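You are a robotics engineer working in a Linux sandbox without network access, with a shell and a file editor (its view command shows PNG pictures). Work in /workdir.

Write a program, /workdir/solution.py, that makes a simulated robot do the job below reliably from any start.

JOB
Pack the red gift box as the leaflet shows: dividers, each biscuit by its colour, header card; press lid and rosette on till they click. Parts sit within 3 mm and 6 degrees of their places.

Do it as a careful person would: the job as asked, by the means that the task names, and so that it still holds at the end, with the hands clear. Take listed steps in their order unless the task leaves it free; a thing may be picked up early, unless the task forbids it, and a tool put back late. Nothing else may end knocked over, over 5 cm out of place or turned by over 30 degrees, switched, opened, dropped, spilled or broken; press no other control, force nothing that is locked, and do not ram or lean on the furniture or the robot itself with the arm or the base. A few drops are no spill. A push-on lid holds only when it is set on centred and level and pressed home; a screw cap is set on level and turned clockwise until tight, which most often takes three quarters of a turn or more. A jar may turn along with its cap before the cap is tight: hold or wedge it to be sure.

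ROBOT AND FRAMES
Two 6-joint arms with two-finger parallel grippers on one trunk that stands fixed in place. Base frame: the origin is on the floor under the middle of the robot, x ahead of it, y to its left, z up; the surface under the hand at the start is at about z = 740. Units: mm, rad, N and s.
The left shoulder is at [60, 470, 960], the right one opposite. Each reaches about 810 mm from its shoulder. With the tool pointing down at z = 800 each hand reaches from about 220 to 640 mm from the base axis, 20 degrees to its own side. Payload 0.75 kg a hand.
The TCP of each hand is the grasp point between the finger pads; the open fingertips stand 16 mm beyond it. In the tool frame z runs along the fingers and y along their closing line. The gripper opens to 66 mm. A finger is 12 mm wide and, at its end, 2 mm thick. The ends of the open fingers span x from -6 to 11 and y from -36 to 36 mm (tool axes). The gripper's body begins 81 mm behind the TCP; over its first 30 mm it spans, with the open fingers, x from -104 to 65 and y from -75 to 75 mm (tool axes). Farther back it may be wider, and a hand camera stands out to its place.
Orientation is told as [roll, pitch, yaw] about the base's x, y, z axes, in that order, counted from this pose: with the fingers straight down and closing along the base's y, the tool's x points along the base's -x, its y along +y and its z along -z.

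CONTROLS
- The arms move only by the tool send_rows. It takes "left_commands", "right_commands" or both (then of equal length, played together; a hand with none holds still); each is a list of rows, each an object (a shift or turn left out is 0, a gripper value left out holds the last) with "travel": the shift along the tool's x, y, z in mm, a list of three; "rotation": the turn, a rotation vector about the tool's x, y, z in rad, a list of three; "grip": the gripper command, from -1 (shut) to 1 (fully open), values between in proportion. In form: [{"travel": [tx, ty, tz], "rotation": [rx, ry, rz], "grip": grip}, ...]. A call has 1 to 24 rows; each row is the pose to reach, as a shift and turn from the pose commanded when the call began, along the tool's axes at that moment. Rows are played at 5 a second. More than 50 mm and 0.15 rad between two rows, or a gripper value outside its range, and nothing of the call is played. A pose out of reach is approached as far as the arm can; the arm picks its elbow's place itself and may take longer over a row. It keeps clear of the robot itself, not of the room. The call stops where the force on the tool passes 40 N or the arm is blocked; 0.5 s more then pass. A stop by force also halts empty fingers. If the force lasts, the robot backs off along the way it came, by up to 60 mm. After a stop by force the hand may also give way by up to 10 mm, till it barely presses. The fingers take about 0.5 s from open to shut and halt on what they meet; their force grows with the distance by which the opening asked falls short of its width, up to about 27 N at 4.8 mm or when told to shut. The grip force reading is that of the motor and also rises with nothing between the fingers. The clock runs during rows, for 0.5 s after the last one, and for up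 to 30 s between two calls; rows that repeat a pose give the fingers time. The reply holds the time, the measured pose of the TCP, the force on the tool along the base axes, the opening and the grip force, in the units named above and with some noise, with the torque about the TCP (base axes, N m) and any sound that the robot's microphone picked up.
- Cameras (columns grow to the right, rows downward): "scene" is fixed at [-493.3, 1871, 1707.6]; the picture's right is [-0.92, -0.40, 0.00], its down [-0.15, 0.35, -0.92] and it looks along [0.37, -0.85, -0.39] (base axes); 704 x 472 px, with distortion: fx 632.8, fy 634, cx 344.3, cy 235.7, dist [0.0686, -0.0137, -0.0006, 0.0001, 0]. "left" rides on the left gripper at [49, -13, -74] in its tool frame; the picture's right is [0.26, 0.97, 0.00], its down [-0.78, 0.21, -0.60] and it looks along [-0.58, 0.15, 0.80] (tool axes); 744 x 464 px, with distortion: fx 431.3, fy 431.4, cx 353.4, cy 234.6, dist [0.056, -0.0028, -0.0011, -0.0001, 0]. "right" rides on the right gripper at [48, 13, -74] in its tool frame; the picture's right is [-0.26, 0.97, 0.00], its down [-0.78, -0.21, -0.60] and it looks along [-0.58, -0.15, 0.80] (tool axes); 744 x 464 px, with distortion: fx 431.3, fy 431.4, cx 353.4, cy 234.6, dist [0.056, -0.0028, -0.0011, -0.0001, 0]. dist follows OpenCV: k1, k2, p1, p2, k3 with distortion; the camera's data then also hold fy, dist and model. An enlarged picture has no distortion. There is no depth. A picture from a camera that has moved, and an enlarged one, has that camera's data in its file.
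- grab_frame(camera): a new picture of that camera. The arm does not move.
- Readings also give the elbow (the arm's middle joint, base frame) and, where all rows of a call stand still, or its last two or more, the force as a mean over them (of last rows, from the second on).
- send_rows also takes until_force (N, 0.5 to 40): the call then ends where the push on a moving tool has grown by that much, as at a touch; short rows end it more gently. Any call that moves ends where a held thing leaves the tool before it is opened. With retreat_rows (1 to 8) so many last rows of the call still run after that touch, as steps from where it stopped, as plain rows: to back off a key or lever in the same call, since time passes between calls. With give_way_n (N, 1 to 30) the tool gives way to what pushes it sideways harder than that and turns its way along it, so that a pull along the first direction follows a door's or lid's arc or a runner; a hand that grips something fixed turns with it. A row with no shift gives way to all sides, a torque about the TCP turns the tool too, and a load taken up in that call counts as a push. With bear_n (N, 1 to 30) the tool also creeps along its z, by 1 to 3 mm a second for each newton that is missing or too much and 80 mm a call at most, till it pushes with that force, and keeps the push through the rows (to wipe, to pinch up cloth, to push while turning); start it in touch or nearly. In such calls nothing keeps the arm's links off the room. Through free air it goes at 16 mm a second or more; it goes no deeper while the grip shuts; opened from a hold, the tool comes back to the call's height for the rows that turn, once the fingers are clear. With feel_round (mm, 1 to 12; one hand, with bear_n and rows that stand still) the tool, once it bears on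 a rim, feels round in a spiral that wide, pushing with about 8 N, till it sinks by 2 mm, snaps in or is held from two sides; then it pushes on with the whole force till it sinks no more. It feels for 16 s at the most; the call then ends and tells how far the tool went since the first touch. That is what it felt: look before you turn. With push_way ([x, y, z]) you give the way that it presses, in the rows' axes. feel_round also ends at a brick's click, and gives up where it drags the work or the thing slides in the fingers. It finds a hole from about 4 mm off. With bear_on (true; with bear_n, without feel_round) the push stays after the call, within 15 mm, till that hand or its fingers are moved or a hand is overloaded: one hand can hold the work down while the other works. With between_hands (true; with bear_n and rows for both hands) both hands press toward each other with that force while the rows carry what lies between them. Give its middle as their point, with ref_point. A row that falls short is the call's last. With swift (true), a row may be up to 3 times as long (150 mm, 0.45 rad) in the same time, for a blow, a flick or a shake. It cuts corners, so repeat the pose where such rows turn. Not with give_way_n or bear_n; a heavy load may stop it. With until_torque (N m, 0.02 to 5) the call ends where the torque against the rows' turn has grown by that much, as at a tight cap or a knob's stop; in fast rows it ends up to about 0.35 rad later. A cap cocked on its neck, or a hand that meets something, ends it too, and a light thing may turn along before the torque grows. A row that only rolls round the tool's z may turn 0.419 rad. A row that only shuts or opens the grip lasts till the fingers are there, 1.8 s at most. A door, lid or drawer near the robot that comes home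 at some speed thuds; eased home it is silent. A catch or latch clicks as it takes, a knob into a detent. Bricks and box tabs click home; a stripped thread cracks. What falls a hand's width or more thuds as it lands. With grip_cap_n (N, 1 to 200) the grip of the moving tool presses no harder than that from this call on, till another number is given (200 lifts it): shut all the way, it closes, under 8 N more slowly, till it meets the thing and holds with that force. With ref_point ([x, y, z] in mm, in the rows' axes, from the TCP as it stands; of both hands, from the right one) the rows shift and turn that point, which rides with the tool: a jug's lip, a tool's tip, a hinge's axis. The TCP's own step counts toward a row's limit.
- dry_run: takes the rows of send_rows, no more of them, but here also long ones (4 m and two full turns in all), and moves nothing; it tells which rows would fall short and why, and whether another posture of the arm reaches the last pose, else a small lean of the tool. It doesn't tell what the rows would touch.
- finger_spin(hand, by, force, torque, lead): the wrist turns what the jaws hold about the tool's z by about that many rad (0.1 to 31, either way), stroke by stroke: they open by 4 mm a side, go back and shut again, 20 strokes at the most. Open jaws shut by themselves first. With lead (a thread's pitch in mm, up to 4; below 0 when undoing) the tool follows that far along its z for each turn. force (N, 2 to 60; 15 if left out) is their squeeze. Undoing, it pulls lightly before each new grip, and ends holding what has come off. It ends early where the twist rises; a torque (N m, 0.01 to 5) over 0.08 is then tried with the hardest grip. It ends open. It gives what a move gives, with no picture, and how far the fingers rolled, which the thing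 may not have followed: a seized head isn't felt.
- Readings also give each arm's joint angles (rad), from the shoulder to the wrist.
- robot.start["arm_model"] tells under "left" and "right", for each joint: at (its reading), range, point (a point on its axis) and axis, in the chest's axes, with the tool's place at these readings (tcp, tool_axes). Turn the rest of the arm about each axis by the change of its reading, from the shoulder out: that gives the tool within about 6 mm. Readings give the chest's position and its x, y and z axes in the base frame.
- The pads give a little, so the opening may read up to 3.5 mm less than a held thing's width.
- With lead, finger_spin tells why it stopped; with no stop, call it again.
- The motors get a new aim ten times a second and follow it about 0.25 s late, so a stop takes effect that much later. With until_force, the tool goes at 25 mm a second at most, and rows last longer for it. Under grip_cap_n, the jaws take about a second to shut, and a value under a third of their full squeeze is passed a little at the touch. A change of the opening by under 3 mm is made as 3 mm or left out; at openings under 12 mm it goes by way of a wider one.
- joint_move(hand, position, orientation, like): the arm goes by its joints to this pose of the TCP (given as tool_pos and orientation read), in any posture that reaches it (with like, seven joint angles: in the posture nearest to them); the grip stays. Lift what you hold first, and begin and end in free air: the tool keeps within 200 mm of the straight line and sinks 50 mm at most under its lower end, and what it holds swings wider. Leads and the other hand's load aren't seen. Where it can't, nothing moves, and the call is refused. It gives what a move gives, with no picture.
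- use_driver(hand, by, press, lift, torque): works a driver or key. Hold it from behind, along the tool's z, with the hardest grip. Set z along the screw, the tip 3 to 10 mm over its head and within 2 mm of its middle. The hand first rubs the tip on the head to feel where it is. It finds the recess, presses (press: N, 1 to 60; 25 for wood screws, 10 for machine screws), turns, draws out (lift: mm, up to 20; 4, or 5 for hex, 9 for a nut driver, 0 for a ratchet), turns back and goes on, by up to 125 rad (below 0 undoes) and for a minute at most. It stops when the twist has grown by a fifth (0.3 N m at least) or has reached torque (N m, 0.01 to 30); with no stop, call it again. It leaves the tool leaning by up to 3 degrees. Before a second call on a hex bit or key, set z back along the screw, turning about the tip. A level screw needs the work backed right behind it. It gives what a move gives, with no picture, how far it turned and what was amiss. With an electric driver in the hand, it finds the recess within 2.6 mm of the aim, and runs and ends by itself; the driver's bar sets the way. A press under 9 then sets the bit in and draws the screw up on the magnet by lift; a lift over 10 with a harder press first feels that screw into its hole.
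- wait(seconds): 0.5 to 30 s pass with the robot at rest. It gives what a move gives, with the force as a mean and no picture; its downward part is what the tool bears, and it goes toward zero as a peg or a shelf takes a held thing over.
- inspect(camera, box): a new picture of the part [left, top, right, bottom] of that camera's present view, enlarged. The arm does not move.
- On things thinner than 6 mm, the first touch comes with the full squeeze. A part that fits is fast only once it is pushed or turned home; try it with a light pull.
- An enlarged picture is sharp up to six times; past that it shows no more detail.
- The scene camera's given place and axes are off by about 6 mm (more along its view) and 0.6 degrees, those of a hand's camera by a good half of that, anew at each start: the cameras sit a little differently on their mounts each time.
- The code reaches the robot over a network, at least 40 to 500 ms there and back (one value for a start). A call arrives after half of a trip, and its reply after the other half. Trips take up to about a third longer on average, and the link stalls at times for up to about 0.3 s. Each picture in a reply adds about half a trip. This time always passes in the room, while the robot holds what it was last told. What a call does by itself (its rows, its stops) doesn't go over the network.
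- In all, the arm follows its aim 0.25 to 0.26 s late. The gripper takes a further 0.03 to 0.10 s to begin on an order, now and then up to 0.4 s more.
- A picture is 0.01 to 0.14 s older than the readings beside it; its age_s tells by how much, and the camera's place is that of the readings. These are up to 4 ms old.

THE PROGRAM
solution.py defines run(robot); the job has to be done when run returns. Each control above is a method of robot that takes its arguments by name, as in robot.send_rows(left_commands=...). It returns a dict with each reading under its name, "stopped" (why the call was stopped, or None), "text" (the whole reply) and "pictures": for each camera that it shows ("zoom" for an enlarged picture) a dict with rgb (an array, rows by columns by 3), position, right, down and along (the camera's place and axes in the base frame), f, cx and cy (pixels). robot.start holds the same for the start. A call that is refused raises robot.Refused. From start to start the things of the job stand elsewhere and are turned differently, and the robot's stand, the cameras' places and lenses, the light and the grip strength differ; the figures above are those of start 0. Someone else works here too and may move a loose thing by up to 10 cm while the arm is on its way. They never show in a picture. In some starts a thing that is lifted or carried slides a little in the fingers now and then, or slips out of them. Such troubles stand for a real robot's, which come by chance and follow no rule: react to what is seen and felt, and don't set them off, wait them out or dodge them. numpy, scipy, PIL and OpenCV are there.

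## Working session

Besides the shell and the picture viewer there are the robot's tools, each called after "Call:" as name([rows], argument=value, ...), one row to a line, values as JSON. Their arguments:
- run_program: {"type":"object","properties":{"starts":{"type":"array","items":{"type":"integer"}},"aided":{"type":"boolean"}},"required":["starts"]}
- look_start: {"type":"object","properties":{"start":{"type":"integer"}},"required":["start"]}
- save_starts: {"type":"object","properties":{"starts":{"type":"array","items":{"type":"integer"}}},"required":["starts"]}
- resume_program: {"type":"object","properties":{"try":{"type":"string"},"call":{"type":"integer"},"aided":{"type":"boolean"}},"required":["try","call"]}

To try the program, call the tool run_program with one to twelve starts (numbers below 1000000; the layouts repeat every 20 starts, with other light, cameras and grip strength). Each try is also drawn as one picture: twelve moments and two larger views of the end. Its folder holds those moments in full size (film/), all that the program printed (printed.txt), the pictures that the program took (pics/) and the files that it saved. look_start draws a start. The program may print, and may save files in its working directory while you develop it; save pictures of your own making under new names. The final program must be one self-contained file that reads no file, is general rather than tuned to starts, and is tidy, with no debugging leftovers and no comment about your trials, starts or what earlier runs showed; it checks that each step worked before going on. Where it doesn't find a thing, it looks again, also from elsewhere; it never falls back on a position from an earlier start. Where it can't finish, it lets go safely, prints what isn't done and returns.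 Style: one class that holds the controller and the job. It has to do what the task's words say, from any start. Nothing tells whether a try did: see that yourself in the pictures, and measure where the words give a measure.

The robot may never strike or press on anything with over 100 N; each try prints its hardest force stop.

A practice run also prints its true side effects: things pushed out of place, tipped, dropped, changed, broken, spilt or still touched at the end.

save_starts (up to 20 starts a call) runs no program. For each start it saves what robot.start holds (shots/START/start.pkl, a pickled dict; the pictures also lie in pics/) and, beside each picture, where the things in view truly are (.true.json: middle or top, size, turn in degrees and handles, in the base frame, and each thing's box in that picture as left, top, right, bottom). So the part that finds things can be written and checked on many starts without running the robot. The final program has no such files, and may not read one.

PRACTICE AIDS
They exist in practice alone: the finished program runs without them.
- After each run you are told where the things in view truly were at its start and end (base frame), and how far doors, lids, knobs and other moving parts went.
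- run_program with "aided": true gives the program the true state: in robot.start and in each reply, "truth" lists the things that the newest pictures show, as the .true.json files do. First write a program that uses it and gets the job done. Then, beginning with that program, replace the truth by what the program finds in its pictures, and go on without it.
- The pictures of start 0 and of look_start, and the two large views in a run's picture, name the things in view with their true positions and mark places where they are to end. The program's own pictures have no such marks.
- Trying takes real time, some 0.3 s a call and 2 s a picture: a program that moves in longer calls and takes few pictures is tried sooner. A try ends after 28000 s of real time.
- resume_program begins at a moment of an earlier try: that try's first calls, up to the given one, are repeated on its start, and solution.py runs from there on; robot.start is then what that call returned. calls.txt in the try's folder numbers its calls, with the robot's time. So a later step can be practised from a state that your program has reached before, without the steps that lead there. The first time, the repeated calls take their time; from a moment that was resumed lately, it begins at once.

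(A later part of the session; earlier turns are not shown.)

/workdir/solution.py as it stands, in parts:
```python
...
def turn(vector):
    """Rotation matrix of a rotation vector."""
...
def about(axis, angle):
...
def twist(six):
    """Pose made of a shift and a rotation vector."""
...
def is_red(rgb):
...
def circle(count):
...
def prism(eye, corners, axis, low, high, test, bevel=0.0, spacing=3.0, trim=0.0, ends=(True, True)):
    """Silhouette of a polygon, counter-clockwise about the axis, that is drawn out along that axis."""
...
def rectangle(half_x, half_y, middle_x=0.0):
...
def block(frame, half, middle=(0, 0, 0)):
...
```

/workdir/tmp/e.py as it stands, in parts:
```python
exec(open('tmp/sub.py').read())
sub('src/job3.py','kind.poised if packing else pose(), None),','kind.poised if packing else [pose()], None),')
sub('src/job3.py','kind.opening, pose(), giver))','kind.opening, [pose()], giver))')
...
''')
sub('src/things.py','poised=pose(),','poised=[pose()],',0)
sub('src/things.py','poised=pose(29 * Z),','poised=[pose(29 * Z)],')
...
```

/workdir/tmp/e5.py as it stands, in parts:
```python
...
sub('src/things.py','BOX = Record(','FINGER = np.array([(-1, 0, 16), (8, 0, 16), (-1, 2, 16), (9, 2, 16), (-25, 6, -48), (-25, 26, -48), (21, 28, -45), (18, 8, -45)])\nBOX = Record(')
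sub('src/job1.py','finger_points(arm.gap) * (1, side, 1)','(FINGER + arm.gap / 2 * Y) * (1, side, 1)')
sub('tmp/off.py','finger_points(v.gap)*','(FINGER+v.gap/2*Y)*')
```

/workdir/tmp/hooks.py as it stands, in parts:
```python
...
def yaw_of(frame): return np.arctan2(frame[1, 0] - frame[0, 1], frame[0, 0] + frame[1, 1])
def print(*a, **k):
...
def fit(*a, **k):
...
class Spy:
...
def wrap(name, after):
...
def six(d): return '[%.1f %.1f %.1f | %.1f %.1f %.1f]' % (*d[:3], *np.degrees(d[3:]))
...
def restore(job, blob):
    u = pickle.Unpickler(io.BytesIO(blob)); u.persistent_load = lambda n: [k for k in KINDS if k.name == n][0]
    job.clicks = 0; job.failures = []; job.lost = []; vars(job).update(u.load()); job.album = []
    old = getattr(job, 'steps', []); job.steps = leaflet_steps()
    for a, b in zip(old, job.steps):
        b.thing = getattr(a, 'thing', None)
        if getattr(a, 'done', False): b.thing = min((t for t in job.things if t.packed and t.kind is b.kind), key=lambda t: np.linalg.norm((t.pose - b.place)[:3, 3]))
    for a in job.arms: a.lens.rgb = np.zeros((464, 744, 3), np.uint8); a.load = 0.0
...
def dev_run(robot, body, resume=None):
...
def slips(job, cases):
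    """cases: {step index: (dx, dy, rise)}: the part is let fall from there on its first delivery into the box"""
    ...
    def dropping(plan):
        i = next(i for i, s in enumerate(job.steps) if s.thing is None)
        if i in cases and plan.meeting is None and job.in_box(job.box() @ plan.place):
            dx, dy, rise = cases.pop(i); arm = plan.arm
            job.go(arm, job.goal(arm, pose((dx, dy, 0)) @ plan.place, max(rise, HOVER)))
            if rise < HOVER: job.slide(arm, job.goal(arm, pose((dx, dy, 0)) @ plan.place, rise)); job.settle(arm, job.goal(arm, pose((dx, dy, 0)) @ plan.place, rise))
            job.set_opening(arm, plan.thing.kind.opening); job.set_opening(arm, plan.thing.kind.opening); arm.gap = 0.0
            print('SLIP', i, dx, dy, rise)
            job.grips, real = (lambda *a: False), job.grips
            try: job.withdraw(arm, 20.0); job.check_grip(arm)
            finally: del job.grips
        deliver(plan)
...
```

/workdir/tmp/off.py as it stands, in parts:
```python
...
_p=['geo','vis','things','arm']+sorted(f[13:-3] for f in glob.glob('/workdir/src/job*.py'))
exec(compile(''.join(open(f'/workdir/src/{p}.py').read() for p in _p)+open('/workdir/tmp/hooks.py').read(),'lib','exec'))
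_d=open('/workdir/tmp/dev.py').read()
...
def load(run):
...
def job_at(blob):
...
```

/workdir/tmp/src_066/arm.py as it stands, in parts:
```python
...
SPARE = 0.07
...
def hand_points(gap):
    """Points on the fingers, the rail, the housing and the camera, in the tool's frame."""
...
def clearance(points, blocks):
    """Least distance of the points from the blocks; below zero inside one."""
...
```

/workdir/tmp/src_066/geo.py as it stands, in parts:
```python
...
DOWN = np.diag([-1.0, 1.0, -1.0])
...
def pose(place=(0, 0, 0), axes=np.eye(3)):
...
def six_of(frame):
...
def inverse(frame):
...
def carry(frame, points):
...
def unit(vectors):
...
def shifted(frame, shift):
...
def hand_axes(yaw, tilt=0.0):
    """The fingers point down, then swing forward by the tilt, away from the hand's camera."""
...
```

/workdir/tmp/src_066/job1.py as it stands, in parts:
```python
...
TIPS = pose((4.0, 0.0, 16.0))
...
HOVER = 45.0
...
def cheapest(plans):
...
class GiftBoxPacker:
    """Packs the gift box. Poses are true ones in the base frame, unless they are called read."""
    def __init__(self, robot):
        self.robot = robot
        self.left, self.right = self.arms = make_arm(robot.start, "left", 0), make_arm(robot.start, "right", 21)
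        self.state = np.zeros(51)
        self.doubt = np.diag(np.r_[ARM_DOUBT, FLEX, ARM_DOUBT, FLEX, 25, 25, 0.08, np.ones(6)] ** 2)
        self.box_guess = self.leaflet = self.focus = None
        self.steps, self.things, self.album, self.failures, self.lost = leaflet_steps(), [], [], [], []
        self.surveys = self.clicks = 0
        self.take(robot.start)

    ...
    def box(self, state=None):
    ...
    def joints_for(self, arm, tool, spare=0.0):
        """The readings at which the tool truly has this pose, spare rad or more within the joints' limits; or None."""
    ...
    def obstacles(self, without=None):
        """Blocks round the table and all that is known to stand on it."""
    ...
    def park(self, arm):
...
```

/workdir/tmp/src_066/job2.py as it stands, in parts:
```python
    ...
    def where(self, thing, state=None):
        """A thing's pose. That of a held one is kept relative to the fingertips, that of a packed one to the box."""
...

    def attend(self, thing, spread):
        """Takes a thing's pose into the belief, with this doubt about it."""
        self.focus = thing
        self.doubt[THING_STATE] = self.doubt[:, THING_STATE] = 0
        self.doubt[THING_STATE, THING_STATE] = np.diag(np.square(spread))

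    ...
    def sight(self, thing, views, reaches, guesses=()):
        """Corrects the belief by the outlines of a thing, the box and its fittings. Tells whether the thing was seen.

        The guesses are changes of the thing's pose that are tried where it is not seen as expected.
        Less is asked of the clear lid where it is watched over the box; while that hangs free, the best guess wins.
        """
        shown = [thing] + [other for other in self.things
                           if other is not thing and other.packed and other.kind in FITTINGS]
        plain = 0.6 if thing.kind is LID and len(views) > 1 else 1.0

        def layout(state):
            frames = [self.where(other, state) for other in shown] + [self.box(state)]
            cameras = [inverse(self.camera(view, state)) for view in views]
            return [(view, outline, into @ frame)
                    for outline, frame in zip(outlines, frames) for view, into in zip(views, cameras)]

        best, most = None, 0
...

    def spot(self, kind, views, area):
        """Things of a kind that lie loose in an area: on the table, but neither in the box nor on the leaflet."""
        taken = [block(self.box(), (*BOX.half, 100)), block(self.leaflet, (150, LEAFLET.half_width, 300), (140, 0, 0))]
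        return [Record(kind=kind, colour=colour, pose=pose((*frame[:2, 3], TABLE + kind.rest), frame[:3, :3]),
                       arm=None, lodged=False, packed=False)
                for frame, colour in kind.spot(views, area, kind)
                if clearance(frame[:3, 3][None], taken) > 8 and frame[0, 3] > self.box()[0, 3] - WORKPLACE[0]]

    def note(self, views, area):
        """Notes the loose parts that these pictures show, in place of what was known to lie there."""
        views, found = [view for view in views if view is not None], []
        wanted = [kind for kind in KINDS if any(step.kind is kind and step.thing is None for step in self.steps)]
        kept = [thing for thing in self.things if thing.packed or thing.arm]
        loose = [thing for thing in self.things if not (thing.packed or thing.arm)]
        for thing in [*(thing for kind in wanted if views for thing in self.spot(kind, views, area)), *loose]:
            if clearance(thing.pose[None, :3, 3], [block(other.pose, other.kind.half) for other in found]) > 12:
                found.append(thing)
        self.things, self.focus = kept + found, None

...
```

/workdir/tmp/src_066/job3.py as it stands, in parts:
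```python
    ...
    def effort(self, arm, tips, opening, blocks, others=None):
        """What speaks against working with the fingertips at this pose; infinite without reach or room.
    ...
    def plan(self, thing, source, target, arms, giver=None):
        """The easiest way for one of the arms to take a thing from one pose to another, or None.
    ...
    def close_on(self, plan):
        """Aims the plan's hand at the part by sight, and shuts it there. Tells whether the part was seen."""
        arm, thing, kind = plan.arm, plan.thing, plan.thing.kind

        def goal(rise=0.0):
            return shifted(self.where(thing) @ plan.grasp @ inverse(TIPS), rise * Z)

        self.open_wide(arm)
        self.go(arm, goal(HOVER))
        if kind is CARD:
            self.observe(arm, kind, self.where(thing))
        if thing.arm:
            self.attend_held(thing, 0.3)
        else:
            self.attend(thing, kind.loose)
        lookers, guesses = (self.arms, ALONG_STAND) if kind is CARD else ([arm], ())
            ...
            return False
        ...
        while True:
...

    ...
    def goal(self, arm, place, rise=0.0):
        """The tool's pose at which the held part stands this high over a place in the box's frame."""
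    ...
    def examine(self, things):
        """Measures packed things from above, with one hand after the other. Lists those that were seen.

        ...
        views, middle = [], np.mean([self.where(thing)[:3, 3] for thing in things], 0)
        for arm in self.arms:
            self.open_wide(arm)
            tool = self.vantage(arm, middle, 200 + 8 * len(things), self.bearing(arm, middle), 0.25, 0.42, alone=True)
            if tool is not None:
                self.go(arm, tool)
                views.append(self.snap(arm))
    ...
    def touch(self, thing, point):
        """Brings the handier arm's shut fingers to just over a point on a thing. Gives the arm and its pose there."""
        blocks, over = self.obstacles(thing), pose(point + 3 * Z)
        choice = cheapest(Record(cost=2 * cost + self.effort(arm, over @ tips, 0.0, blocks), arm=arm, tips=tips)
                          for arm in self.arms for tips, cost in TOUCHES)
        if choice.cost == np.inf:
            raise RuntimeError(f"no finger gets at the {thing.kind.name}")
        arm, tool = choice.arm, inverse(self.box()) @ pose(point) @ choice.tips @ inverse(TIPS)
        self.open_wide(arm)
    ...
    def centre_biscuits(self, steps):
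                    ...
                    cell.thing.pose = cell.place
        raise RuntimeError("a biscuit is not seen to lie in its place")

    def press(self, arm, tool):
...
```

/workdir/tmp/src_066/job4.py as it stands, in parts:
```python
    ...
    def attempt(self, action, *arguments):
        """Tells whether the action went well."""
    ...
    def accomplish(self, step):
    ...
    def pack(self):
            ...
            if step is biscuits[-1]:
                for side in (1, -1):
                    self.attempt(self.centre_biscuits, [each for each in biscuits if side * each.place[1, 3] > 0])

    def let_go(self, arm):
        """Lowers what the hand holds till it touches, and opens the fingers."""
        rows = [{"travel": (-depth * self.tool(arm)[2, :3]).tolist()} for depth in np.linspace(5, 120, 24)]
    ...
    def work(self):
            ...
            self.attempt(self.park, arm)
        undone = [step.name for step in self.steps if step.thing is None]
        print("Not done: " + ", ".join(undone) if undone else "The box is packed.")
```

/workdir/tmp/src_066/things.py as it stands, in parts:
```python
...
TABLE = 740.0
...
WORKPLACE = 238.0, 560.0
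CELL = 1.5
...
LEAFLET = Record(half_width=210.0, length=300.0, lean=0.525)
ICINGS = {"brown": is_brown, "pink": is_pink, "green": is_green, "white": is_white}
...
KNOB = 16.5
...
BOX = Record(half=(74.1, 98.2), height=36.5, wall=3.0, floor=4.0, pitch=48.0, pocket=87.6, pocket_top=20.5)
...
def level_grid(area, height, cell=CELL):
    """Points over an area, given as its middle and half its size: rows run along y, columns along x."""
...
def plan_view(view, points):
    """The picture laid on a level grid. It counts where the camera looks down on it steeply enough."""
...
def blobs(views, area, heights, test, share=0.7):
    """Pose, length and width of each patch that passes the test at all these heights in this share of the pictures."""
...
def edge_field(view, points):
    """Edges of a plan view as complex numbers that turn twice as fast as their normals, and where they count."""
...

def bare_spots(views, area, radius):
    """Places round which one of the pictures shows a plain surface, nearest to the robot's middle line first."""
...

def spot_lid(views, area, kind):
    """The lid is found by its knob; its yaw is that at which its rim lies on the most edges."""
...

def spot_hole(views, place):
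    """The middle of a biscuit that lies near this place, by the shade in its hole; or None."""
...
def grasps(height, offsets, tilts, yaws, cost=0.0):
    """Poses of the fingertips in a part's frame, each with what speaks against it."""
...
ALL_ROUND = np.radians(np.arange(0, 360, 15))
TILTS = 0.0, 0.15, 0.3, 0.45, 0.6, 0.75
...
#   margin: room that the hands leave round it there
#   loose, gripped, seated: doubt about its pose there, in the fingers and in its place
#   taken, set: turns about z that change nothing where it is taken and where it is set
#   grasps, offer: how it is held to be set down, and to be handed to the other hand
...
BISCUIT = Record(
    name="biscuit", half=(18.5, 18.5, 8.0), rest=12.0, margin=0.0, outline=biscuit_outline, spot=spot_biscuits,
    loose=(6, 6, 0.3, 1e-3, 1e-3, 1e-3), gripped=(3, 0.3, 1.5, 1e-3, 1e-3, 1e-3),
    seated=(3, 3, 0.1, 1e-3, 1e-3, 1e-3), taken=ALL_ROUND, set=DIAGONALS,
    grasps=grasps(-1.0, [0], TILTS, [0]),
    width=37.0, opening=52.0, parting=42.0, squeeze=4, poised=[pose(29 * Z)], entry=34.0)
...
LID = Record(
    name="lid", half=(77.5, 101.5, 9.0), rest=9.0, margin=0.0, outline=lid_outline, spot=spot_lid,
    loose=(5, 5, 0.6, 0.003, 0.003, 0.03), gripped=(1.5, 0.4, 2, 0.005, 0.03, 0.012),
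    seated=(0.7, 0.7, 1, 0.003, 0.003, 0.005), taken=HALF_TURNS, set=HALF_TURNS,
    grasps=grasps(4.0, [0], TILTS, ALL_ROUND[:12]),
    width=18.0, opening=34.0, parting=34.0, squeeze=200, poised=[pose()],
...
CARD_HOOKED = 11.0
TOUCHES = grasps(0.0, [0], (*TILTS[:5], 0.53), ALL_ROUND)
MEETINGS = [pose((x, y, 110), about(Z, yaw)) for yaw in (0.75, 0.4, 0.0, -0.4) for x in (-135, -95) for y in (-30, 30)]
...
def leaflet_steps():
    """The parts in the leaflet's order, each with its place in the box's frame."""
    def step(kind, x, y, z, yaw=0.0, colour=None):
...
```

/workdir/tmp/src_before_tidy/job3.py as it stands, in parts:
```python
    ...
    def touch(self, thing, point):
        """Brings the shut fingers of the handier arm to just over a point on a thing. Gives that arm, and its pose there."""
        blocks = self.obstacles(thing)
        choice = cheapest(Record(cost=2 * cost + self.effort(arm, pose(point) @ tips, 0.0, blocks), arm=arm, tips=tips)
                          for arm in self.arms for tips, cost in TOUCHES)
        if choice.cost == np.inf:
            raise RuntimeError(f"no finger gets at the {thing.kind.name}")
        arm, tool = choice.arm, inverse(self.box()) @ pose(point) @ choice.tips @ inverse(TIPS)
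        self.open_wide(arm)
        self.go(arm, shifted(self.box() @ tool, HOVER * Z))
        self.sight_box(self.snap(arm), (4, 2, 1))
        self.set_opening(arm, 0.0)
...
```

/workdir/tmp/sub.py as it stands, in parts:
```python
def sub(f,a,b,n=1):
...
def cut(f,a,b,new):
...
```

```bash
cd /workdir; cat tmp/strk.py; for r in 064_start126 065_start146; do echo == $r; awk '/== mark step16/{f=1} /== mark step17/{f=0} f' runs/$r/dev.txt | grep -n "EXAM\|STROKE\|Trouble" | grep -v "^$" | head -70; done
```

```text
import re,glob,sys,numpy as np
seqs=[]
for pat in sys.argv[1:]:
  for d in sorted(glob.glob('runs/%s*/dev.txt'%pat)):
    blocks=[]; cur=None
    for l in open(d):
        m=re.match(r'\s+EXAM (pink|green|white|brown) (True|False) \[(\S+) (\S+) .*?\](?: TRUE \[(\S+) (\S+) )?',l)
        if m:
            if cur is None or cur['closed']: cur=dict(ex=[],st=[],closed=False); blocks.append(cur)
            cur['ex'].append((m[1],m[2]=='True',np.array([float(m[3]),float(m[4])]),np.array([float(m[5]),float(m[6])]) if m[5] else None)); continue
        if cur is not None: cur['closed']=True
        m=re.match(r'\s+STROKE (\w+) \[\s*(\S+)\s+(\S+)',l)
        if m: cur['st'].append((m[1],np.array([float(m[2]),float(m[3])])))
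    open_=[]
    for b,n in zip(blocks,blocks[1:]):
        new=[]; k=0
        for c,s in b['st']:
            e=min(b['ex'],key=lambda e:np.linalg.norm(e[2]+s)+99*(e[0]!=c))
            while k<len(n['ex']) and n['ex'][k][0]!=c: k+=1
            if k==len(n['ex']): break
            a=n['ex'][k]; k+=1
            if not a[1]: continue
            q=next((q for q in open_ if q[-1][1] is e),None)
            if q is None: q=[]; seqs.append((d,q))
            q.append((e,a)); new.append(q)
        open_=new
A=[];P=[]
for d,q in seqs:
    if '-v' in sys.argv: print(d[5:18],q[0][0][0],q[0][0][2],*[a[2] for e,a in q])
    for e,a in q: A.append((*e[2],*a[2]))
    for (e,a),(e2,a2) in zip(q,q[1:]): P.append((*e[2],*a[2],*a2[2]))
A=np.array(A);P=np.array(P); u=A[:,:2]/np.hypot(*A[:,:2].T)[:,None]
al=np.sum(A[:,2:]*u,1); ac=A[:,2]*u[:,1]-A[:,3]*u[:,0]
print(len(A),'along mean %.2f std %.2f; across mean %.2f std %.2f'%(al.mean(),al.std(),ac.mean(),ac.std()),'xy mean',A[:,2:].mean(0).round(2),'std',A[:,2:].std(0).round(2))
m=np.hypot(*A[:,:2].T)
for lo,hi in((0,2),(2,2.7),(2.7,3.4),(3.4,9)): k=(m>=lo)&(m<hi); print(lo,hi,k.sum(),'along %.2f +- %.2f  across +- %.2f'%(al[k].mean(),al[k].std(),ac[k].std()))
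X=np.column_stack([P[:,0:2].ravel(),P[:,2:4].ravel()]); y=P[:,4:].ravel(); c=np.linalg.lstsq(X,y,rcond=None)[0]; print(len(P),'next = a*first+b*second',c,'rms',np.sqrt(np.mean(y**2)),np.sqrt(np.mean((y-X@c)**2)))
== 064_start126
10:   EXAM brown True [1.6 -0.5 -0.0 | -0.0 -0.0 -45.0] TRUE [1.1 -0.9 0.0] 1.4
11:   EXAM pink True [0.6 -0.2 -0.0 | -0.0 -0.0 -45.0] TRUE [0.2 -47.9 0.0] 47.9
12:   EXAM pink True [2.0 0.4 0.0 | 0.0 -0.0 -45.0] TRUE [2.1 0.2 0.0] 2.1
13:   EXAM green True [0.7 -0.2 -0.0 | 0.0 -0.0 -45.0] TRUE [1.2 0.2 0.0] 1.2
14:   EXAM green True [-3.2 1.6 0.0 | 0.0 -0.0 -45.0] TRUE [-2.9 1.3 0.0] 3.1
15:   EXAM white True [-2.5 -2.5 -0.1 | 0.0 -0.0 45.0] TRUE [-1.8 -1.7 0.0] 2.5
25:   STROKE brown [-1.62  0.52  0.  ] 11
34:   STROKE pink [-2.   -0.41 -0.  ] 11
35:Trouble: no finger gets at the biscuit
44:   STROKE white [2.5 2.5 0. ] 10
51:   EXAM brown True [0.0 -0.0 -0.0 | -0.0 -0.0 0.0] TRUE [0.4 -0.8 0.0] 0.9
52:   EXAM pink True [0.5 1.0 0.0 | -0.0 0.0 -0.0] TRUE [1.4 1.2 0.0] 1.8
53:   EXAM green True [-3.2 1.4 0.0 | -0.0 0.0 -0.0] TRUE [-2.6 1.2 0.0] 2.9
54:   EXAM white True [-0.5 -1.0 -0.0 | 0.0 0.0 0.0] TRUE [0.4 -0.8 0.0] 0.9
55:Trouble: no finger gets at the biscuit
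59:   EXAM green True [-3.3 1.6 -0.0 | -0.0 0.0 -0.0] TRUE [-2.6 1.2 0.0] 2.9
60:Trouble: no finger gets at the biscuit
64:   EXAM green True [-3.4 1.4 -0.0 | -0.0 0.0 -0.0] TRUE [-2.6 1.2 0.0] 2.9
65:Trouble: no finger gets at the biscuit
69:   EXAM green True [-3.5 1.6 -0.0 | -0.0 0.0 -0.0] TRUE [-2.6 1.2 0.0] 2.9
70:Trouble: no finger gets at the biscuit
74:   EXAM green True [-3.5 1.7 -0.0 | -0.0 0.0 -0.0] TRUE [-2.6 1.2 0.0] 2.9
75:Trouble: no finger gets at the biscuit
79:   EXAM green True [-3.5 1.6 0.0 | -0.0 0.0 -0.0] TRUE [-2.6 1.2 0.0] 2.9
80:Trouble: no finger gets at the biscuit
84:   EXAM green True [-3.4 1.6 -0.0 | -0.0 0.0 -0.0] TRUE [-2.6 1.2 0.0] 2.9
85:Trouble: no finger gets at the biscuit
86:Trouble: a biscuit is not seen to lie in its place
94:   EXAM green True [0.7 0.6 -0.0 | -0.0 -0.0 45.0] TRUE [0.4 0.2 0.0] 0.4
95:   EXAM white False [-0.8 -0.5 0.0 | -0.0 -0.0 45.0] TRUE [0.4 0.2 0.0] 0.5
96:   EXAM white True [0.3 0.7 -0.0 | 0.0 -0.0 45.0] TRUE [0.4 0.2 0.0] 0.5
97:   EXAM brown True [0.5 1.6 -0.1 | 0.0 0.0 45.0] TRUE [1.4 1.2 0.0] 1.9
98:   EXAM brown True [2.7 0.5 0.1 | -0.0 0.0 45.0] TRUE [3.4 0.2 0.0] 3.4
99:   EXAM pink True [0.6 0.6 -0.0 | -0.0 -0.0 45.0] TRUE [1.4 0.2 0.0] 1.4
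112:   STROKE brown [-0.54 -1.59  0.  ] 13
122:   STROKE brown [-2.67 -0.49 -0.  ] 11
127:   EXAM white False [-0.8 -0.5 0.0 | -0.0 -0.0 45.0] TRUE [0.1 0.2 0.0] 0.3
128:   EXAM brown True [1.2 0.6 -0.0 | 0.0 -0.0 0.0] TRUE [2.1 0.2 0.0] 2.1
129:   EXAM brown True [-0.3 -0.1 0.0 | -0.0 0.0 0.0] TRUE [0.2 -0.8 0.0] 0.9
133:   EXAM white True [-0.2 0.6 0.0 | -0.0 -0.0 45.0] TRUE [0.1 0.2 0.0] 0.3
== 065_start146
10:   EXAM brown True [3.8 -2.8 0.0 | 0.0 -0.0 -45.0] TRUE [4.2 -3.0 0.0] 5.2
11:   EXAM pink True [0.8 1.0 -0.0 | -0.0 -0.0 -45.0] TRUE [0.2 -48.0 0.0] 48.0
12:   EXAM pink True [-0.5 -1.1 -0.0 | 0.0 0.0 -45.0] TRUE [0.2 -1.0 0.0] 1.0
13:   EXAM green True [-0.2 -2.6 -0.1 | -0.0 0.0 -45.0] TRUE [0.2 -3.0 0.0] 3.0
14:   EXAM green True [-0.7 0.4 -0.0 | 0.0 0.0 -45.0] TRUE [0.2 1.0 0.0] 1.0
15:   EXAM white True [-0.0 -0.6 -0.0 | -0.0 -0.0 45.0] TRUE [1.2 -1.0 0.0] 1.6
27:   STROKE brown [-4.71  3.42 -0.  ] 13
36:   STROKE green [0.32 3.7  0.  ] 16
41:   EXAM brown True [0.1 0.3 -0.0 | -0.0 -0.0 0.0] TRUE [0.1 -0.1 0.0] 0.1
42:   EXAM green True [0.4 0.6 -0.0 | 0.0 0.0 -0.0] TRUE [1.2 1.0 0.0] 1.5
51:   EXAM green True [0.6 0.2 0.0 | 0.0 -0.0 45.0] TRUE [0.2 -0.1 0.0] 0.3
52:   EXAM white True [0.3 -0.1 0.1 | -0.0 -0.0 45.0] TRUE [0.3 -0.1 0.0] 0.4
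53:   EXAM white True [-0.6 -0.1 0.0 | -0.0 -0.0 45.0] TRUE [0.2 0.0 0.0] 0.2
54:   EXAM brown True [0.5 1.9 0.0 | 0.0 0.0 45.0] TRUE [0.3 3.0 0.0] 3.0
55:   EXAM brown True [0.4 0.6 0.0 | -0.0 0.0 45.0] TRUE [0.2 2.1 0.0] 2.1
56:   EXAM pink True [-1.0 0.5 0.0 | -0.0 -0.0 45.0] TRUE [-0.7 1.1 0.0] 1.3
69:   STROKE brown [-0.76 -2.97 -0.  ] 16
73:   EXAM brown True [-1.8 -0.5 -0.0 | 0.0 0.0 -0.0] TRUE [-1.8 0.0 0.0] 1.8
80:   STROKE brown [2.42 0.71 0.  ] 7
84:   EXAM brown True [-2.1 -0.8 -0.0 | 0.0 0.0 -0.0] TRUE [-1.9 0.0 0.0] 1.9
96:   STROKE brown [3.76 1.44 0.  ] 12
100:   EXAM brown True [0.5 1.4 -0.0 | 0.0 0.0 -0.0] TRUE [1.1 1.0 0.0] 1.5
```

```bash
cd /workdir; cat > tmp/t1.py <<'EOF'
exec(open('tmp/off.py').read())
import glob
runs=['064_start126']+[d[5:] for d in sorted(glob.glob('runs/06[0-9]_start*')) if int(d.split('start')[1])%20==18 and os.path.exists(d+'/log.pkl')][:1]
for run in runs:
    V,M=load(run); job=job_at(M['step16'][1])
    print(run, job.box()[:2,3], np.degrees(yaw_of(job.box())))
    for st in job.steps:
        if st.kind is BISCUIT and st.place[0,3]>40:
            blocks=job.obstacles(st.thing); body=hand_points(0.0)
            for off in ((0,0),(0,4),(4,0),(0,-4),(-4,0),(3,3),(-3,3),(-3,-3),(3,-3)):
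                p=carry(job.box()@st.place,(off[0],off[1],8)); over=pose(p+3*Z); R=[]
                for a in job.arms:
                  for tilt in np.arange(0.3,0.8,0.04):
                    for yaw in np.radians(np.arange(-90,91,5)):
                        tool=over@pose(axes=hand_axes(yaw,tilt))@inverse(TIPS)
                        if all(job.joints_for(a,shifted(tool,rise*Z),SPARE/2) is not None for rise in (0,HOVER)):
                            R.append((round(clearance(carry(tool,body),blocks),1),a.name,round(tilt,2),round(np.degrees(yaw))))
                R.sort(reverse=True); print(st.place[:2,3],off,len(R),[tuple(map(str,r)) for r in R[:2]])
EOF
time python tmp/t1.py
```

```text
064_start126 [537.27 -57.49] -0.03934059152216412
[48. 72.] (0, 0) 106 [('3.6', 'left', '0.58', '-20'), ('2.9', 'left', '0.62', '-15')]
[48. 72.] (0, 4) 106 [('1.8', 'right', '0.74', '60'), ('1.8', 'left', '0.66', '-10')]
[48. 72.] (4, 0) 90 [('3.2', 'left', '0.66', '-15'), ('2.9', 'left', '0.62', '-20')]
[48. 72.] (0, -4) 105 [('4.2', 'left', '0.54', '-40'), ('4.1', 'left', '0.54', '-35')]
[48. 72.] (-4, 0) 121 [('2.4', 'left', '0.5', '-45'), ('2.3', 'left', '0.5', '-40')]
[48. 72.] (3, 3) 97 [('2.9', 'right', '0.7', '45'), ('2.7', 'right', '0.7', '50')]
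[48. 72.] (-3, 3) 119 [('1.9', 'left', '0.58', '-15'), ('1.6', 'left', '0.54', '-25')]
[48. 72.] (-3, -3) 115 [('2.8', 'left', '0.54', '-50'), ('2.8', 'left', '0.54', '-55')]
[48. 72.] (3, -3) 92 [('4.9', 'left', '0.58', '-25'), ('4.4', 'left', '0.62', '-20')]
[48. 24.] (0, 0) 120 [('5.9', 'right', '0.46', '45'), ('5.7', 'right', '0.46', '40')]
[48. 24.] (0, 4) 114 [('6.5', 'right', '0.54', '65'), ('6.0', 'right', '0.58', '70')]
[48. 24.] (4, 0) 103 [('7.1', 'right', '0.5', '25'), ('7.0', 'right', '0.54', '20')]
[48. 24.] (0, -4) 126 [('5.0', 'right', '0.54', '10'), ('4.9', 'right', '0.5', '20')]
[48. 24.] (-4, 0) 135 [('4.4', 'right', '0.54', '70'), ('4.2', 'right', '0.5', '65')]
[48. 24.] (3, 3) 101 [('7.2', 'right', '0.5', '45'), ('7.0', 'right', '0.5', '50')]
[48. 24.] (-3, 3) 128 [('4.5', 'right', '0.58', '70'), ('4.4', 'right', '0.54', '65')]
[48. 24.] (-3, -3) 134 [('4.0', 'right', '0.46', '45'), ('3.7', 'right', '0.46', '50')]
[48. 24.] (3, -3) 114 [('6.0', 'right', '0.54', '15'), ('5.8', 'right', '0.5', '20')]
[ 48. -24.] (0, 0) 230 [('9.1', 'right', '0.34', '10'), ('8.8', 'right', '0.38', '5')]
[ 48. -24.] (0, 4) 221 [('10.0', 'right', '0.42', '75'), ('9.8', 'right', '0.38', '70')]
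[ 48. -24.] (4, 0) 214 [('11.0', 'right', '0.38', '10'), ('11.0', 'right', '0.34', '15')]
[ 48. -24.] (0, -4) 241 [('9.3', 'right', '0.38', '0'), ('8.8', 'right', '0.38', '5')]
[ 48. -24.] (-4, 0) 244 [('7.5', 'right', '0.42', '80'), ('7.3', 'right', '0.38', '75')]
[ 48. -24.] (3, 3) 209 [('10.7', 'right', '0.34', '20'), ('10.5', 'right', '0.38', '10')]
[ 48. -24.] (-3, 3) 234 [('8.2', 'right', '0.46', '80'), ('7.6', 'right', '0.42', '75')]
[ 48. -24.] (-3, -3) 248 [('7.2', 'right', '0.34', '5'), ('7.1', 'right', '0.38', '0')]
[ 48. -24.] (3, -3) 226 [('9.9', 'right', '0.38', '5'), ('9.4', 'right', '0.34', '10')]
[ 48. -72.] (0, 0) 312 [('11.0', 'right', '0.3', '0'), ('10.5', 'right', '0.3', '-5')]
[ 48. -72.] (0, 4) 309 [('10.7', 'right', '0.3', '0'), ('10.4', 'right', '0.3', '5')]
[ 48. -72.] (4, 0) 308 [('12.9', 'right', '0.3', '-5'), ('12.4', 'right', '0.3', '0')]
[ 48. -72.] (0, -4) 313 [('10.1', 'right', '0.3', '-5'), ('9.9', 'right', '0.3', '-10')]
[ 48. -72.] (-4, 0) 316 [('7.3', 'right', '0.3', '90'), ('7.3', 'right', '0.3', '80')]
[ 48. -72.] (3, 3) 305 [('12.5', 'right', '0.3', '5'), ('12.4', 'right', '0.3', '10')]
[ 48. -72.] (-3, 3) 313 [('9.3', 'right', '0.3', '80'), ('9.2', 'right', '0.3', '90')]
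[ 48. -72.] (-3, -3) 315 [('8.0', 'right', '0.3', '0'), ('7.9', 'right', '0.3', '5')]
[ 48. -72.] (3, -3) 312 [('11.5', 'right', '0.34', '-10'), ('11.5', 'right', '0.3', '-10')]
061_start98 [537.41 -11.47] -0.5043928419152506
[48. 72.] (0, 0) 184 [('7.5', 'left', '0.42', '-10'), ('7.3', 'left', '0.46', '-5')]
[48. 72.] (0, 4) 195 [('6.4', 'left', '0.5', '0'), ('6.2', 'left', '0.46', '-5')]
[48. 72.] (4, 0) 172 [('8.2', 'left', '0.46', '-10'), ('7.7', 'left', '0.42', '-15')]
[48. 72.] (0, -4) 174 [('7.3', 'left', '0.38', '-25'), ('7.3', 'left', '0.38', '-45')]
[48. 72.] (-4, 0) 198 [('5.1', 'left', '0.34', '-50'), ('4.9', 'left', '0.34', '-45')]
[48. 72.] (3, 3) 183 [('7.1', 'left', '0.5', '0'), ('7.1', 'left', '0.46', '-5')]
[48. 72.] (-3, 3) 205 [('5.8', 'left', '0.42', '-5'), ('5.6', 'left', '0.38', '-15')]
[48. 72.] (-3, -3) 188 [('6.2', 'left', '0.38', '-60'), ('5.9', 'left', '0.42', '-70')]
[48. 72.] (3, -3) 170 [('9.3', 'left', '0.42', '-15'), ('8.9', 'left', '0.42', '-20')]
[48. 24.] (0, 0) 101 [('4.5', 'left', '0.54', '-45'), ('4.3', 'left', '0.54', '-40')]
[48. 24.] (0, 4) 102 [('3.7', 'left', '0.58', '-20'), ('3.7', 'left', '0.54', '-25')]
[48. 24.] (4, 0) 87 [('5.9', 'left', '0.58', '-25'), ('5.1', 'left', '0.58', '-30')]
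[48. 24.] (0, -4) 101 [('5.0', 'left', '0.58', '-60'), ('4.9', 'left', '0.62', '-65')]
[48. 24.] (-4, 0) 116 [('3.0', 'left', '0.58', '-65'), ('3.0', 'left', '0.54', '-60')]
[48. 24.] (3, 3) 92 [('3.9', 'left', '0.62', '-20'), ('3.9', 'left', '0.58', '-25')]
[48. 24.] (-3, 3) 114 [('3.3', 'left', '0.5', '-45'), ('3.2', 'left', '0.5', '-40')]
[48. 24.] (-3, -3) 112 [('3.1', 'left', '0.66', '-70'), ('3.1', 'left', '0.54', '-55')]
[48. 24.] (3, -3) 86 [('5.6', 'left', '0.58', '-45'), ('5.4', 'left', '0.58', '-50')]
[ 48. -24.] (0, 0) 114 [('5.7', 'right', '0.46', '40'), ('5.6', 'right', '0.46', '35')]
[ 48. -24.] (0, 4) 110 [('6.1', 'right', '0.5', '55'), ('5.9', 'right', '0.58', '65')]
[ 48. -24.] (4, 0) 100 [('7.1', 'right', '0.5', '25'), ('7.0', 'right', '0.54', '20')]
[ 48. -24.] (0, -4) 119 [('5.0', 'right', '0.54', '10'), ('4.9', 'right', '0.5', '20')]
[ 48. -24.] (-4, 0) 129 [('3.7', 'right', '0.58', '70'), ('3.7', 'right', '0.54', '65')]
[ 48. -24.] (3, 3) 101 [('7.2', 'right', '0.5', '45'), ('7.0', 'right', '0.5', '40')]
[ 48. -24.] (-3, 3) 124 [('4.6', 'right', '0.58', '70'), ('4.5', 'right', '0.54', '65')]
[ 48. -24.] (-3, -3) 130 [('3.9', 'right', '0.46', '45'), ('3.8', 'right', '0.46', '40')]
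[ 48. -24.] (3, -3) 109 [('5.9', 'right', '0.54', '15'), ('5.7', 'right', '0.5', '20')]
[ 48. -72.] (0, 0) 225 [('9.0', 'right', '0.34', '10'), ('8.8', 'right', '0.38', '5')]
[ 48. -72.] (0, 4) 213 [('8.8', 'right', '0.38', '5'), ('8.6', 'right', '0.34', '15')]
[ 48. -72.] (4, 0) 211 [('10.3', 'right', '0.38', '5'), ('9.8', 'right', '0.42', '5')]
[ 48. -72.] (0, -4) 237 [('8.1', 'right', '0.42', '-5'), ('8.1', 'right', '0.38', '0')]
[ 48. -72.] (-4, 0) 240 [('6.3', 'right', '0.38', '0'), ('6.3', 'right', '0.34', '5')]
[ 48. -72.] (3, 3) 209 [('10.5', 'right', '0.38', '10'), ('10.1', 'right', '0.38', '15')]
[ 48. -72.] (-3, 3) 228 [('7.0', 'right', '0.38', '70'), ('6.8', 'right', '0.34', '60')]
[ 48. -72.] (-3, -3) 246 [('7.2', 'right', '0.34', '5'), ('7.1', 'right', '0.38', '0')]
[ 48. -72.] (3, -3) 218 [('8.6', 'right', '0.42', '0'), ('8.2', 'right', '0.46', '0')]
real	0m27.623s
user	0m27.557s
sys	0m0.113s
```

```bash
cd /workdir; cat tmp/sub.py; cat > tmp/e1.py <<'EOF'
exec(open('tmp/sub.py').read())
T='src/things.py'
sub(T,'''def bare_spots(''','''def mean_edges(views, points):
    field, counts = (sum(layers) for layers in zip(*(edge_field(view, points) for view in views)))
    return field / np.maximum(counts, 1)


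def roundness(views, points, rings):
    """How well edges run round each point of a grid, on all its sides. A ring is a radius and what it counts."""
    steps = np.arange(-16, 17) * CELL
    offsets = steps[None] + 1j * steps[:, None]
    bands = [(np.exp(-((np.abs(offsets) - radius) / 2) ** 2), weight) for radius, weight in rings]
    rims, double = sum(weight * band / band.sum() for band, weight in bands), np.exp(2j * np.angle(offsets))
    field = mean_edges(views, points)
    kernels = [rims * double * (1 + np.cos(np.angle(double) - way)) for way in np.radians([0, 90, 180, 270])]
    return np.min([sum(cv2.filter2D(np.array(part(field), float), -1, part(kernel)) for part in (np.real, np.imag))
                   for kernel in kernels], 0)


def peaks(points, score, least):
    """The points of a grid at which the score is highest for some way round, best first."""
    highest = (score == cv2.dilate(score, np.ones((31, 31)))) & (score > least)
    return points[highest][np.argsort(-score[highest])]


def bare_spots(''')
s=open(T).read()
a=s.index('def spot_lid('); b=s.index('def spot_hole(')
s=s[:a]+'''def turned_lid(views, frame):
    """Turns a pose of the lid about its z till the rim lies on the most edges. Gives that pose and its score."""
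    field = mean_edges(views, carry(frame, level_grid(((0, 0), (132, 132)), 0.0) * (1, 1, 0) - 2 * Z))
    rim = prism(1e4 * Z, rectangle(*LID.half[:2]), Z, 0, 0, None)
    on_rim = np.vstack([edge.points for edge in rim]) @ (1, 1j, 0)
    normals = np.vstack([edge.outward for edge in rim]) @ (1, 1j, 0)

    def score(yaw):
        cells = np.outer((0.98, 1.0, 1.02), on_rim) * np.exp(1j * yaw) / CELL + len(field) // 2 * (1 + 1j)
        found = field[np.rint(cells.imag).astype(int), np.rint(cells.real).astype(int)]
        return np.mean(np.max(np.real(found * np.conj(normals * np.exp(1j * yaw)) ** 2), 0))

    yaw = max(np.radians(np.arange(-90, 90)), key=score)
    return Record(pose=frame @ pose(axes=about(Z, yaw)), score=score(yaw))


def spot_lid(views, area, kind):
    """The lid is found by its knob, and known by its rim."""
    for frame, length, width in blobs(views, area, [kind.rest + 7], is_red):
        if 10 < width < 23 and length < 36:
            lid = turned_lid(views, pose((*frame[:2, 3], TABLE + kind.rest)))
            if lid.score > 0.1:
                yield lid.pose, None


def spot_knobs(views, area):
    """Middles of the round red tops of a knob's size that the pictures show, at whatever height."""
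    tops, best = level_grid(area, 0.0), 0.0
    for height in np.arange(LID.rest + KNOB, 72, 3):
        points = level_grid(area, height)
        shown = [plan_view(view, points) for view in views]
        seen, votes = sum(counts for _, counts in shown), sum(is_red(rgb) & counts for rgb, counts in shown)
        red = cv2.blur(votes / np.maximum(seen, 2), (7, 7)) > 0.8
        score = red * roundness(views, points, [(8.7, 1.0)])
        tops, best = np.where((score > best)[..., None], points, tops), np.maximum(score, best)
    return peaks(tops, best, 0.3)


def spot_fallen_lid(views, area):
    """Poses of a lid that has come to lie on something: level, or leaning with its rim on the table."""
    for top in spot_knobs(views, area)[:3]:
        rise = top[2] - TABLE - LID.rest - KNOB
        leans = [0 * Z, *(axis * np.arcsin(rise / lever) for axis in circle(24) for lever in (78, 100, 122))]
        lid = max((turned_lid(views, pose(top, turn(lean)) @ pose(-KNOB * Z)) for lean in leans),
                  key=lambda lid: lid.score)
        if rise > 4 and lid.score > 0.1:
            outline = functools.partial(lid_outline, Record(kind=LID))
            change = fit(lambda six: [(view, outline, inverse(view.camera) @ lid.pose @ twist(six)) for view in views],
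                         np.zeros(6), np.diag(np.square(LID.fallen)), (4, 3, 2)).values
            yield lid.pose @ twist(change), None


def spot_biscuits(views, area, kind):
    """Biscuits are found by their round edges, outside and at the hole, and named by their icing."""
    points = level_grid(area, kind.rest + 1)
    icing = np.array([11 * circle(48) + 5 * Z, 15 * circle(48) + 3 * Z])
    for place in peaks(points, roundness(views, points, [(18.8, 0.8), (4.5, 0.2)]), 0.3):
        rgb = np.vstack([rgb[counts] for rgb, counts in (plan_view(view, place + icing) for view in views)])
        for colour, test in ICINGS.items():
            if len(rgb) and np.mean(test(rgb)) > (0.75 if test is is_white else 0.2):
                yield pose(place), colour
                break


'''+s[b:]
open(T,'w').write(s)
sub(T,'''    seated=(0.7, 0.7, 1, 0.003, 0.003, 0.005), taken''','''    seated=(0.7, 0.7, 1, 0.003, 0.003, 0.005), fallen=(4, 4, 2.5, 0.03, 0.03, 0.03), taken''')
sub(T,'''#   loose, gripped, seated: doubt about its pose there, in the fingers and in its place
''','''#   loose, gripped, seated, fallen: doubt about its pose there, in the fingers, in its place and on top of something
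''')
sub(T,'''TOUCHES = grasps(0.0, [0], (*TILTS[:5], 0.53), ALL_ROUND)''','''TOUCHES = grasps(0.0, [0], TILTS[:4], ALL_ROUND) + grasps(0.0, [0], np.arange(0.5, 0.75, 0.04), ALL_ROUND / 2 - np.pi / 2)''')
J='src/job2.py'
sub(J,'''    def attend(self, thing, spread):''','''    def aloft(self, thing):
        """Whether this is the lid, and does not lie flat on the table."""
        return thing.kind is LID and self.where(thing)[2, 3] > TABLE + LID.rest + 3

    def attend(self, thing, spread):''')
sub(J,'''Less is asked of the clear lid where it is watched over the box; while that hangs free, the best guess wins.''','''Less is asked of the clear lid where it is off the table; while that hangs free, the best guess wins.''')
sub(J,'''plain = 0.6 if thing.kind is LID and len(views) > 1 else 1.0''','''plain = 0.6 if self.aloft(thing) else 1.0''')
s=open(J).read()
a=s.index('    def spot(self'); b=s.index('    def note(self')
s=s[:a]+'''    def spot(self, kind, views, area):
        """Things of a kind that lie loose on an area of the table. A lid that was lost may also lie on other things."""
        box = block(self.box(), (*BOX.half, 100))
        leaflet = block(self.leaflet, (150, LEAFLET.half_width, 300), (140, 0, 0))
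        found = [(pose((*frame[:2, 3], TABLE + kind.rest), frame[:3, :3]), colour)
                 for frame, colour in kind.spot(views, area, kind) if clearance(frame[None, :3, 3], [box]) > 8]
        if kind is LID and any(failed.thing.kind is LID for failed in self.failures):
            found = [*spot_fallen_lid(views, area), *found]
        return [Record(kind=kind, colour=colour, pose=frame, arm=None, lodged=False, packed=False)
                for frame, colour in found
                if clearance(frame[None, :3, 3], [leaflet]) > 8 and frame[0, 3] > self.box()[0, 3] - WORKPLACE[0]]

'''+s[b:]
open(J,'w').write(s)
J='src/job3.py'
sub(J,'''            self.attend(thing, kind.loose)''','''            self.attend(thing, kind.fallen if self.aloft(thing) else kind.loose)''')
sub(J,'''        blocks, over = self.obstacles(thing), pose(point + 3 * Z)
        choice = cheapest(Record(cost=2 * cost + self.effort(arm, over @ tips, 0.0, blocks), arm=arm, tips=tips)
                          for arm in self.arms for tips, cost in TOUCHES)
        if choice.cost == np.inf:
            raise RuntimeError(f"no finger gets at the {thing.kind.name}")
''','''        blocks = self.obstacles(thing)
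        for over in (pose(point + rise * Z) for rise in (3, 5, 7)):
            choice = cheapest(Record(cost=2 * cost + self.effort(arm, over @ tips, 0.0, blocks), arm=arm, tips=tips)
                              for arm in self.arms for tips, cost in TOUCHES)
            if choice.cost < np.inf:
                break
        else:
            raise RuntimeError(f"no finger gets at the {thing.kind.name}")
''')
sub(J,'''        raise RuntimeError("a biscuit is not seen to lie in its place")
''','''        self.flaws += [f"centring a {cell.thing.colour} biscuit" for cell in cells]
''')
sub('src/job1.py','''        self.steps, self.things, self.album, self.failures, self.lost = leaflet_steps(), [], [], [], []
''','''        self.steps = leaflet_steps()
        self.things, self.album, self.failures, self.lost, self.flaws = [], [], [], [], []
''')
sub('src/job4.py','''                    self.attempt(self.centre_biscuits, [each for each in biscuits if side * each.place[1, 3] > 0])
''','''                    if not self.attempt(self.centre_biscuits, [each for each in biscuits if side * each.place[1, 3] > 0]):
                        self.flaws.append("centring the biscuits")
''')
sub('src/job4.py','''undone = [step.name for step in self.steps if step.thing is None]''','''undone = [step.name for step in self.steps if step.thing is None] + self.flaws''')
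sub('tmp/hooks.py','job.lost = []; vars','job.lost = []; job.flaws = []; vars')
EOF
python tmp/e1.py; python tmp/build.py; awk 'length>120' solution.py; cp tmp/final_066.py solution.py; cat tmp/full.py; python - <<'EOF'
import pickle
exec(open('/workdir/tmp/off.py').read())
for r in ('065_start146','065_start144'):
    V,M=load(r); print({k:v[0] for k,v in M.items()})
EOF
awk '/== mark step16/{f=1} f' runs/065_start146/dev.txt | grep "PICK\|Trouble\|mark"
```

```text
def sub(f,a,b,n=1):
    s=open(f).read(); assert s.count(a)>=1,(f,a); open(f,'w').write(s.replace(a,b) if n==0 else s.replace(a,b,n))
def cut(f,a,b,new):
    s=open(f).read(); i=s.index(a); j=s.index(b,i+1) if b else len(s); open(f,'w').write(s[:i]+new+s[j:])
2173 lines
TOUCHES = grasps(0.0, [0], TILTS[:4], ALL_ROUND) + grasps(0.0, [0], np.arange(0.5, 0.75, 0.04), ALL_ROUND / 2 - np.pi / 2)
                    if not self.attempt(self.centre_biscuits, [each for each in biscuits if side * each.place[1, 3] > 0]):
def run(robot): dev_run(robot, lambda job: job.work())
{'surveyed': 65, 'step0': 99, 'step1': 130, 'step2': 174, 'step3': 216, 'step4': 255, 'step5': 277, 'step6': 301, 'step7': 346, 'step8': 389, 'step9': 411, 'step10': 440, 'step11': 486, 'step12': 532, 'step13': 562, 'step14': 588, 'step15': 635, 'step16': 665, 'step17': 799, 'step18': 831, 'step19': 889, 'end': 891}
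{'surveyed': 65, 'step0': 97, 'step1': 137, 'step2': 172, 'step3': 203, 'step4': 243, 'step5': 268, 'step6': 303, 'step7': 333, 'step8': 387, 'step9': 410, 'step10': 438, 'step11': 464, 'step12': 507, 'step13': 533, 'step14': 562, 'step15': 606, 'step16': 630, 'step17': 792, 'step18': 844, 'step19': 894, 'end': 896}
== mark step16 call 665 t 1467 view 203 cpu 234
PICK card None right cost 8.0 at [369.4  -55.48]  to [75.27  0.   36.76] offset -22.0 tilt 0.30 call 769 view 220
== mark step17 call 799 t 1794 view 230 cpu 247
PICK lid None right cost 2.0 at [ 634.65 -331.48]  to [ 0.   0.  37.5] offset 0.0 tilt 0.45 call 799 view 230
== mark step18 call 831 t 1870 view 239 cpu 260
PICK rosette None right cost 3.7 at [ 387.9  -444.73]  to [ 0.  0. 53.] offset 0.0 tilt 0.45 call 831 view 239
== mark step19 call 889 t 1980 view 255 cpu 266
```

```bash
cd /workdir; cat > tmp/e1.py <<'EOF'
exec(open('tmp/sub.py').read())
sub('src/job3.py','''        self.flaws += [f"centring a {cell.thing.colour} biscuit" for cell in cells]
''','''        raise RuntimeError("a biscuit is not seen to lie in its place")
''')
cut('src/job4.py','''                for side in (1, -1):
                    if not''','''
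    def let_go''','''                for arm in self.arms:
                    half = [each for each in biscuits if arm.side * each.place[1, 3] > 0]
                    if not self.attempt(self.centre_biscuits, half):
                        self.flaws.append(f"centring the biscuits in the {arm.name} half")
''')
sub('src/things.py','''TOUCHES = grasps(0.0, [0], TILTS[:4], ALL_ROUND) + grasps(0.0, [0], np.arange(0.5, 0.75, 0.04), ALL_ROUND / 2 - np.pi / 2)''',
'''TOUCHES = grasps(0.0, [0], TILTS[:4], ALL_ROUND) + grasps(0.0, [0], np.arange(0.5, 0.75, 0.04), (ALL_ROUND - np.pi) / 2)''')
sub('tmp/hooks.py','''            dx, dy, rise = cases.pop(i); arm = plan.arm
''','''            dx, dy, rise, *yaw = cases[i].pop(0); arm = plan.arm; Q = pose((dx, dy, 0), about(Z, yaw[0] if yaw else 0))
            if not cases[i]: del cases[i]
            if job.joints_for(arm, job.goal(arm, Q @ plan.place, max(rise, HOVER))) is None: print('NO SLIP', dx, dy); return dropping(plan)
''')
s=open('tmp/hooks.py').read().replace("job.goal(arm, pose((dx, dy, 0)) @ plan.place,","job.goal(arm, Q @ plan.place,"); open('tmp/hooks.py','w').write(s)
EOF
python tmp/e1.py; cat > tmp/x1.py <<'EOF'
def shove(job, step, off):
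    t = step.thing; job.examine([t])
    shift = (job.box() @ shifted(step.place, np.r_[off, 0]) - job.where(t))[:3, 3] * (1, 1, 0)
    print('SHOVE', off); job.attempt(job.stroke, t, carry(job.where(t), 8 * Z), shift + 1.5 * unit(shift)); t.pose = step.place
_touch = GiftBoxPacker.touch
def touch(self, thing, point):
    arm, tool = _touch(self, thing, point); print('   TOUCH', arm.name, 'tilt %.2f yaw %.0f' % (np.arccos(-tool[2, 2]), np.degrees(yaw_of(tool @ pose(axes=DOWN))))); return arm, tool
GiftBoxPacker.touch = touch
def fallen(s, r, n, kind, views, area):
    if kind is LID:
        for t in r: print('   SPOT lid', six(six_of(inverse(s.box()) @ t.pose)), 'views', [v.n for v in views])
wrap('spot', fallen)
def far(job, offs):
    step = next(s for s in job.steps if s.kind is BISCUIT and s.place[0, 3] > 40 and s.place[1, 3] > 60)
    for off in offs:
        shove(job, step, off); print('CENTRED', job.attempt(job.centre_biscuits, [step]))
EOF
cat > tmp/x2.py <<'EOF'
def body(job):
    far(job, [(0, 4), (3, 3), (-3, 2), (3, -3)])
    slips(job, {18: [(-10, -125, 45, 0.2), (-95, 20, 45, -0.15), (-25, -45, 45, 0.3), (-120, -110, 45, 0.0)]})
    for step in job.steps[17:]: job.accomplish(step)
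    for arm in job.arms: job.park(arm)
def run(robot): dev_run(robot, body, ('065_start146', 'step16'))
EOF
python tmp/build.py tmp/x1.py tmp/x2.py; awk 'length>120' src/*.py; sed -n 95,112p src/job4.py; grep -n "^665\b\|^ *665" runs/065_start146/calls.txt | cut -c1-200
```

```text
2394 lines
            plan = self.choose(step)
            if plan is None:
                self.survey()
            elif self.carry_out(plan) and distance(plan.place, step.place) < 15:
                step.thing = plan.thing
                return
        raise RuntimeError(f"no {step.name} could be brought to its place")

    def pack(self):
        self.prepare()
        while self.surveys < 3 and not self.all_found():
            self.survey()
        biscuits = [step for step in self.steps if step.kind is BISCUIT]
        for step in self.steps:
            self.accomplish(step)
            if step is biscuits[-1]:
                for arm in self.arms:
                    half = [each for each in biscuits if arm.side * each.place[1, 3] > 0]
665:665 1468.1 s inspect
```

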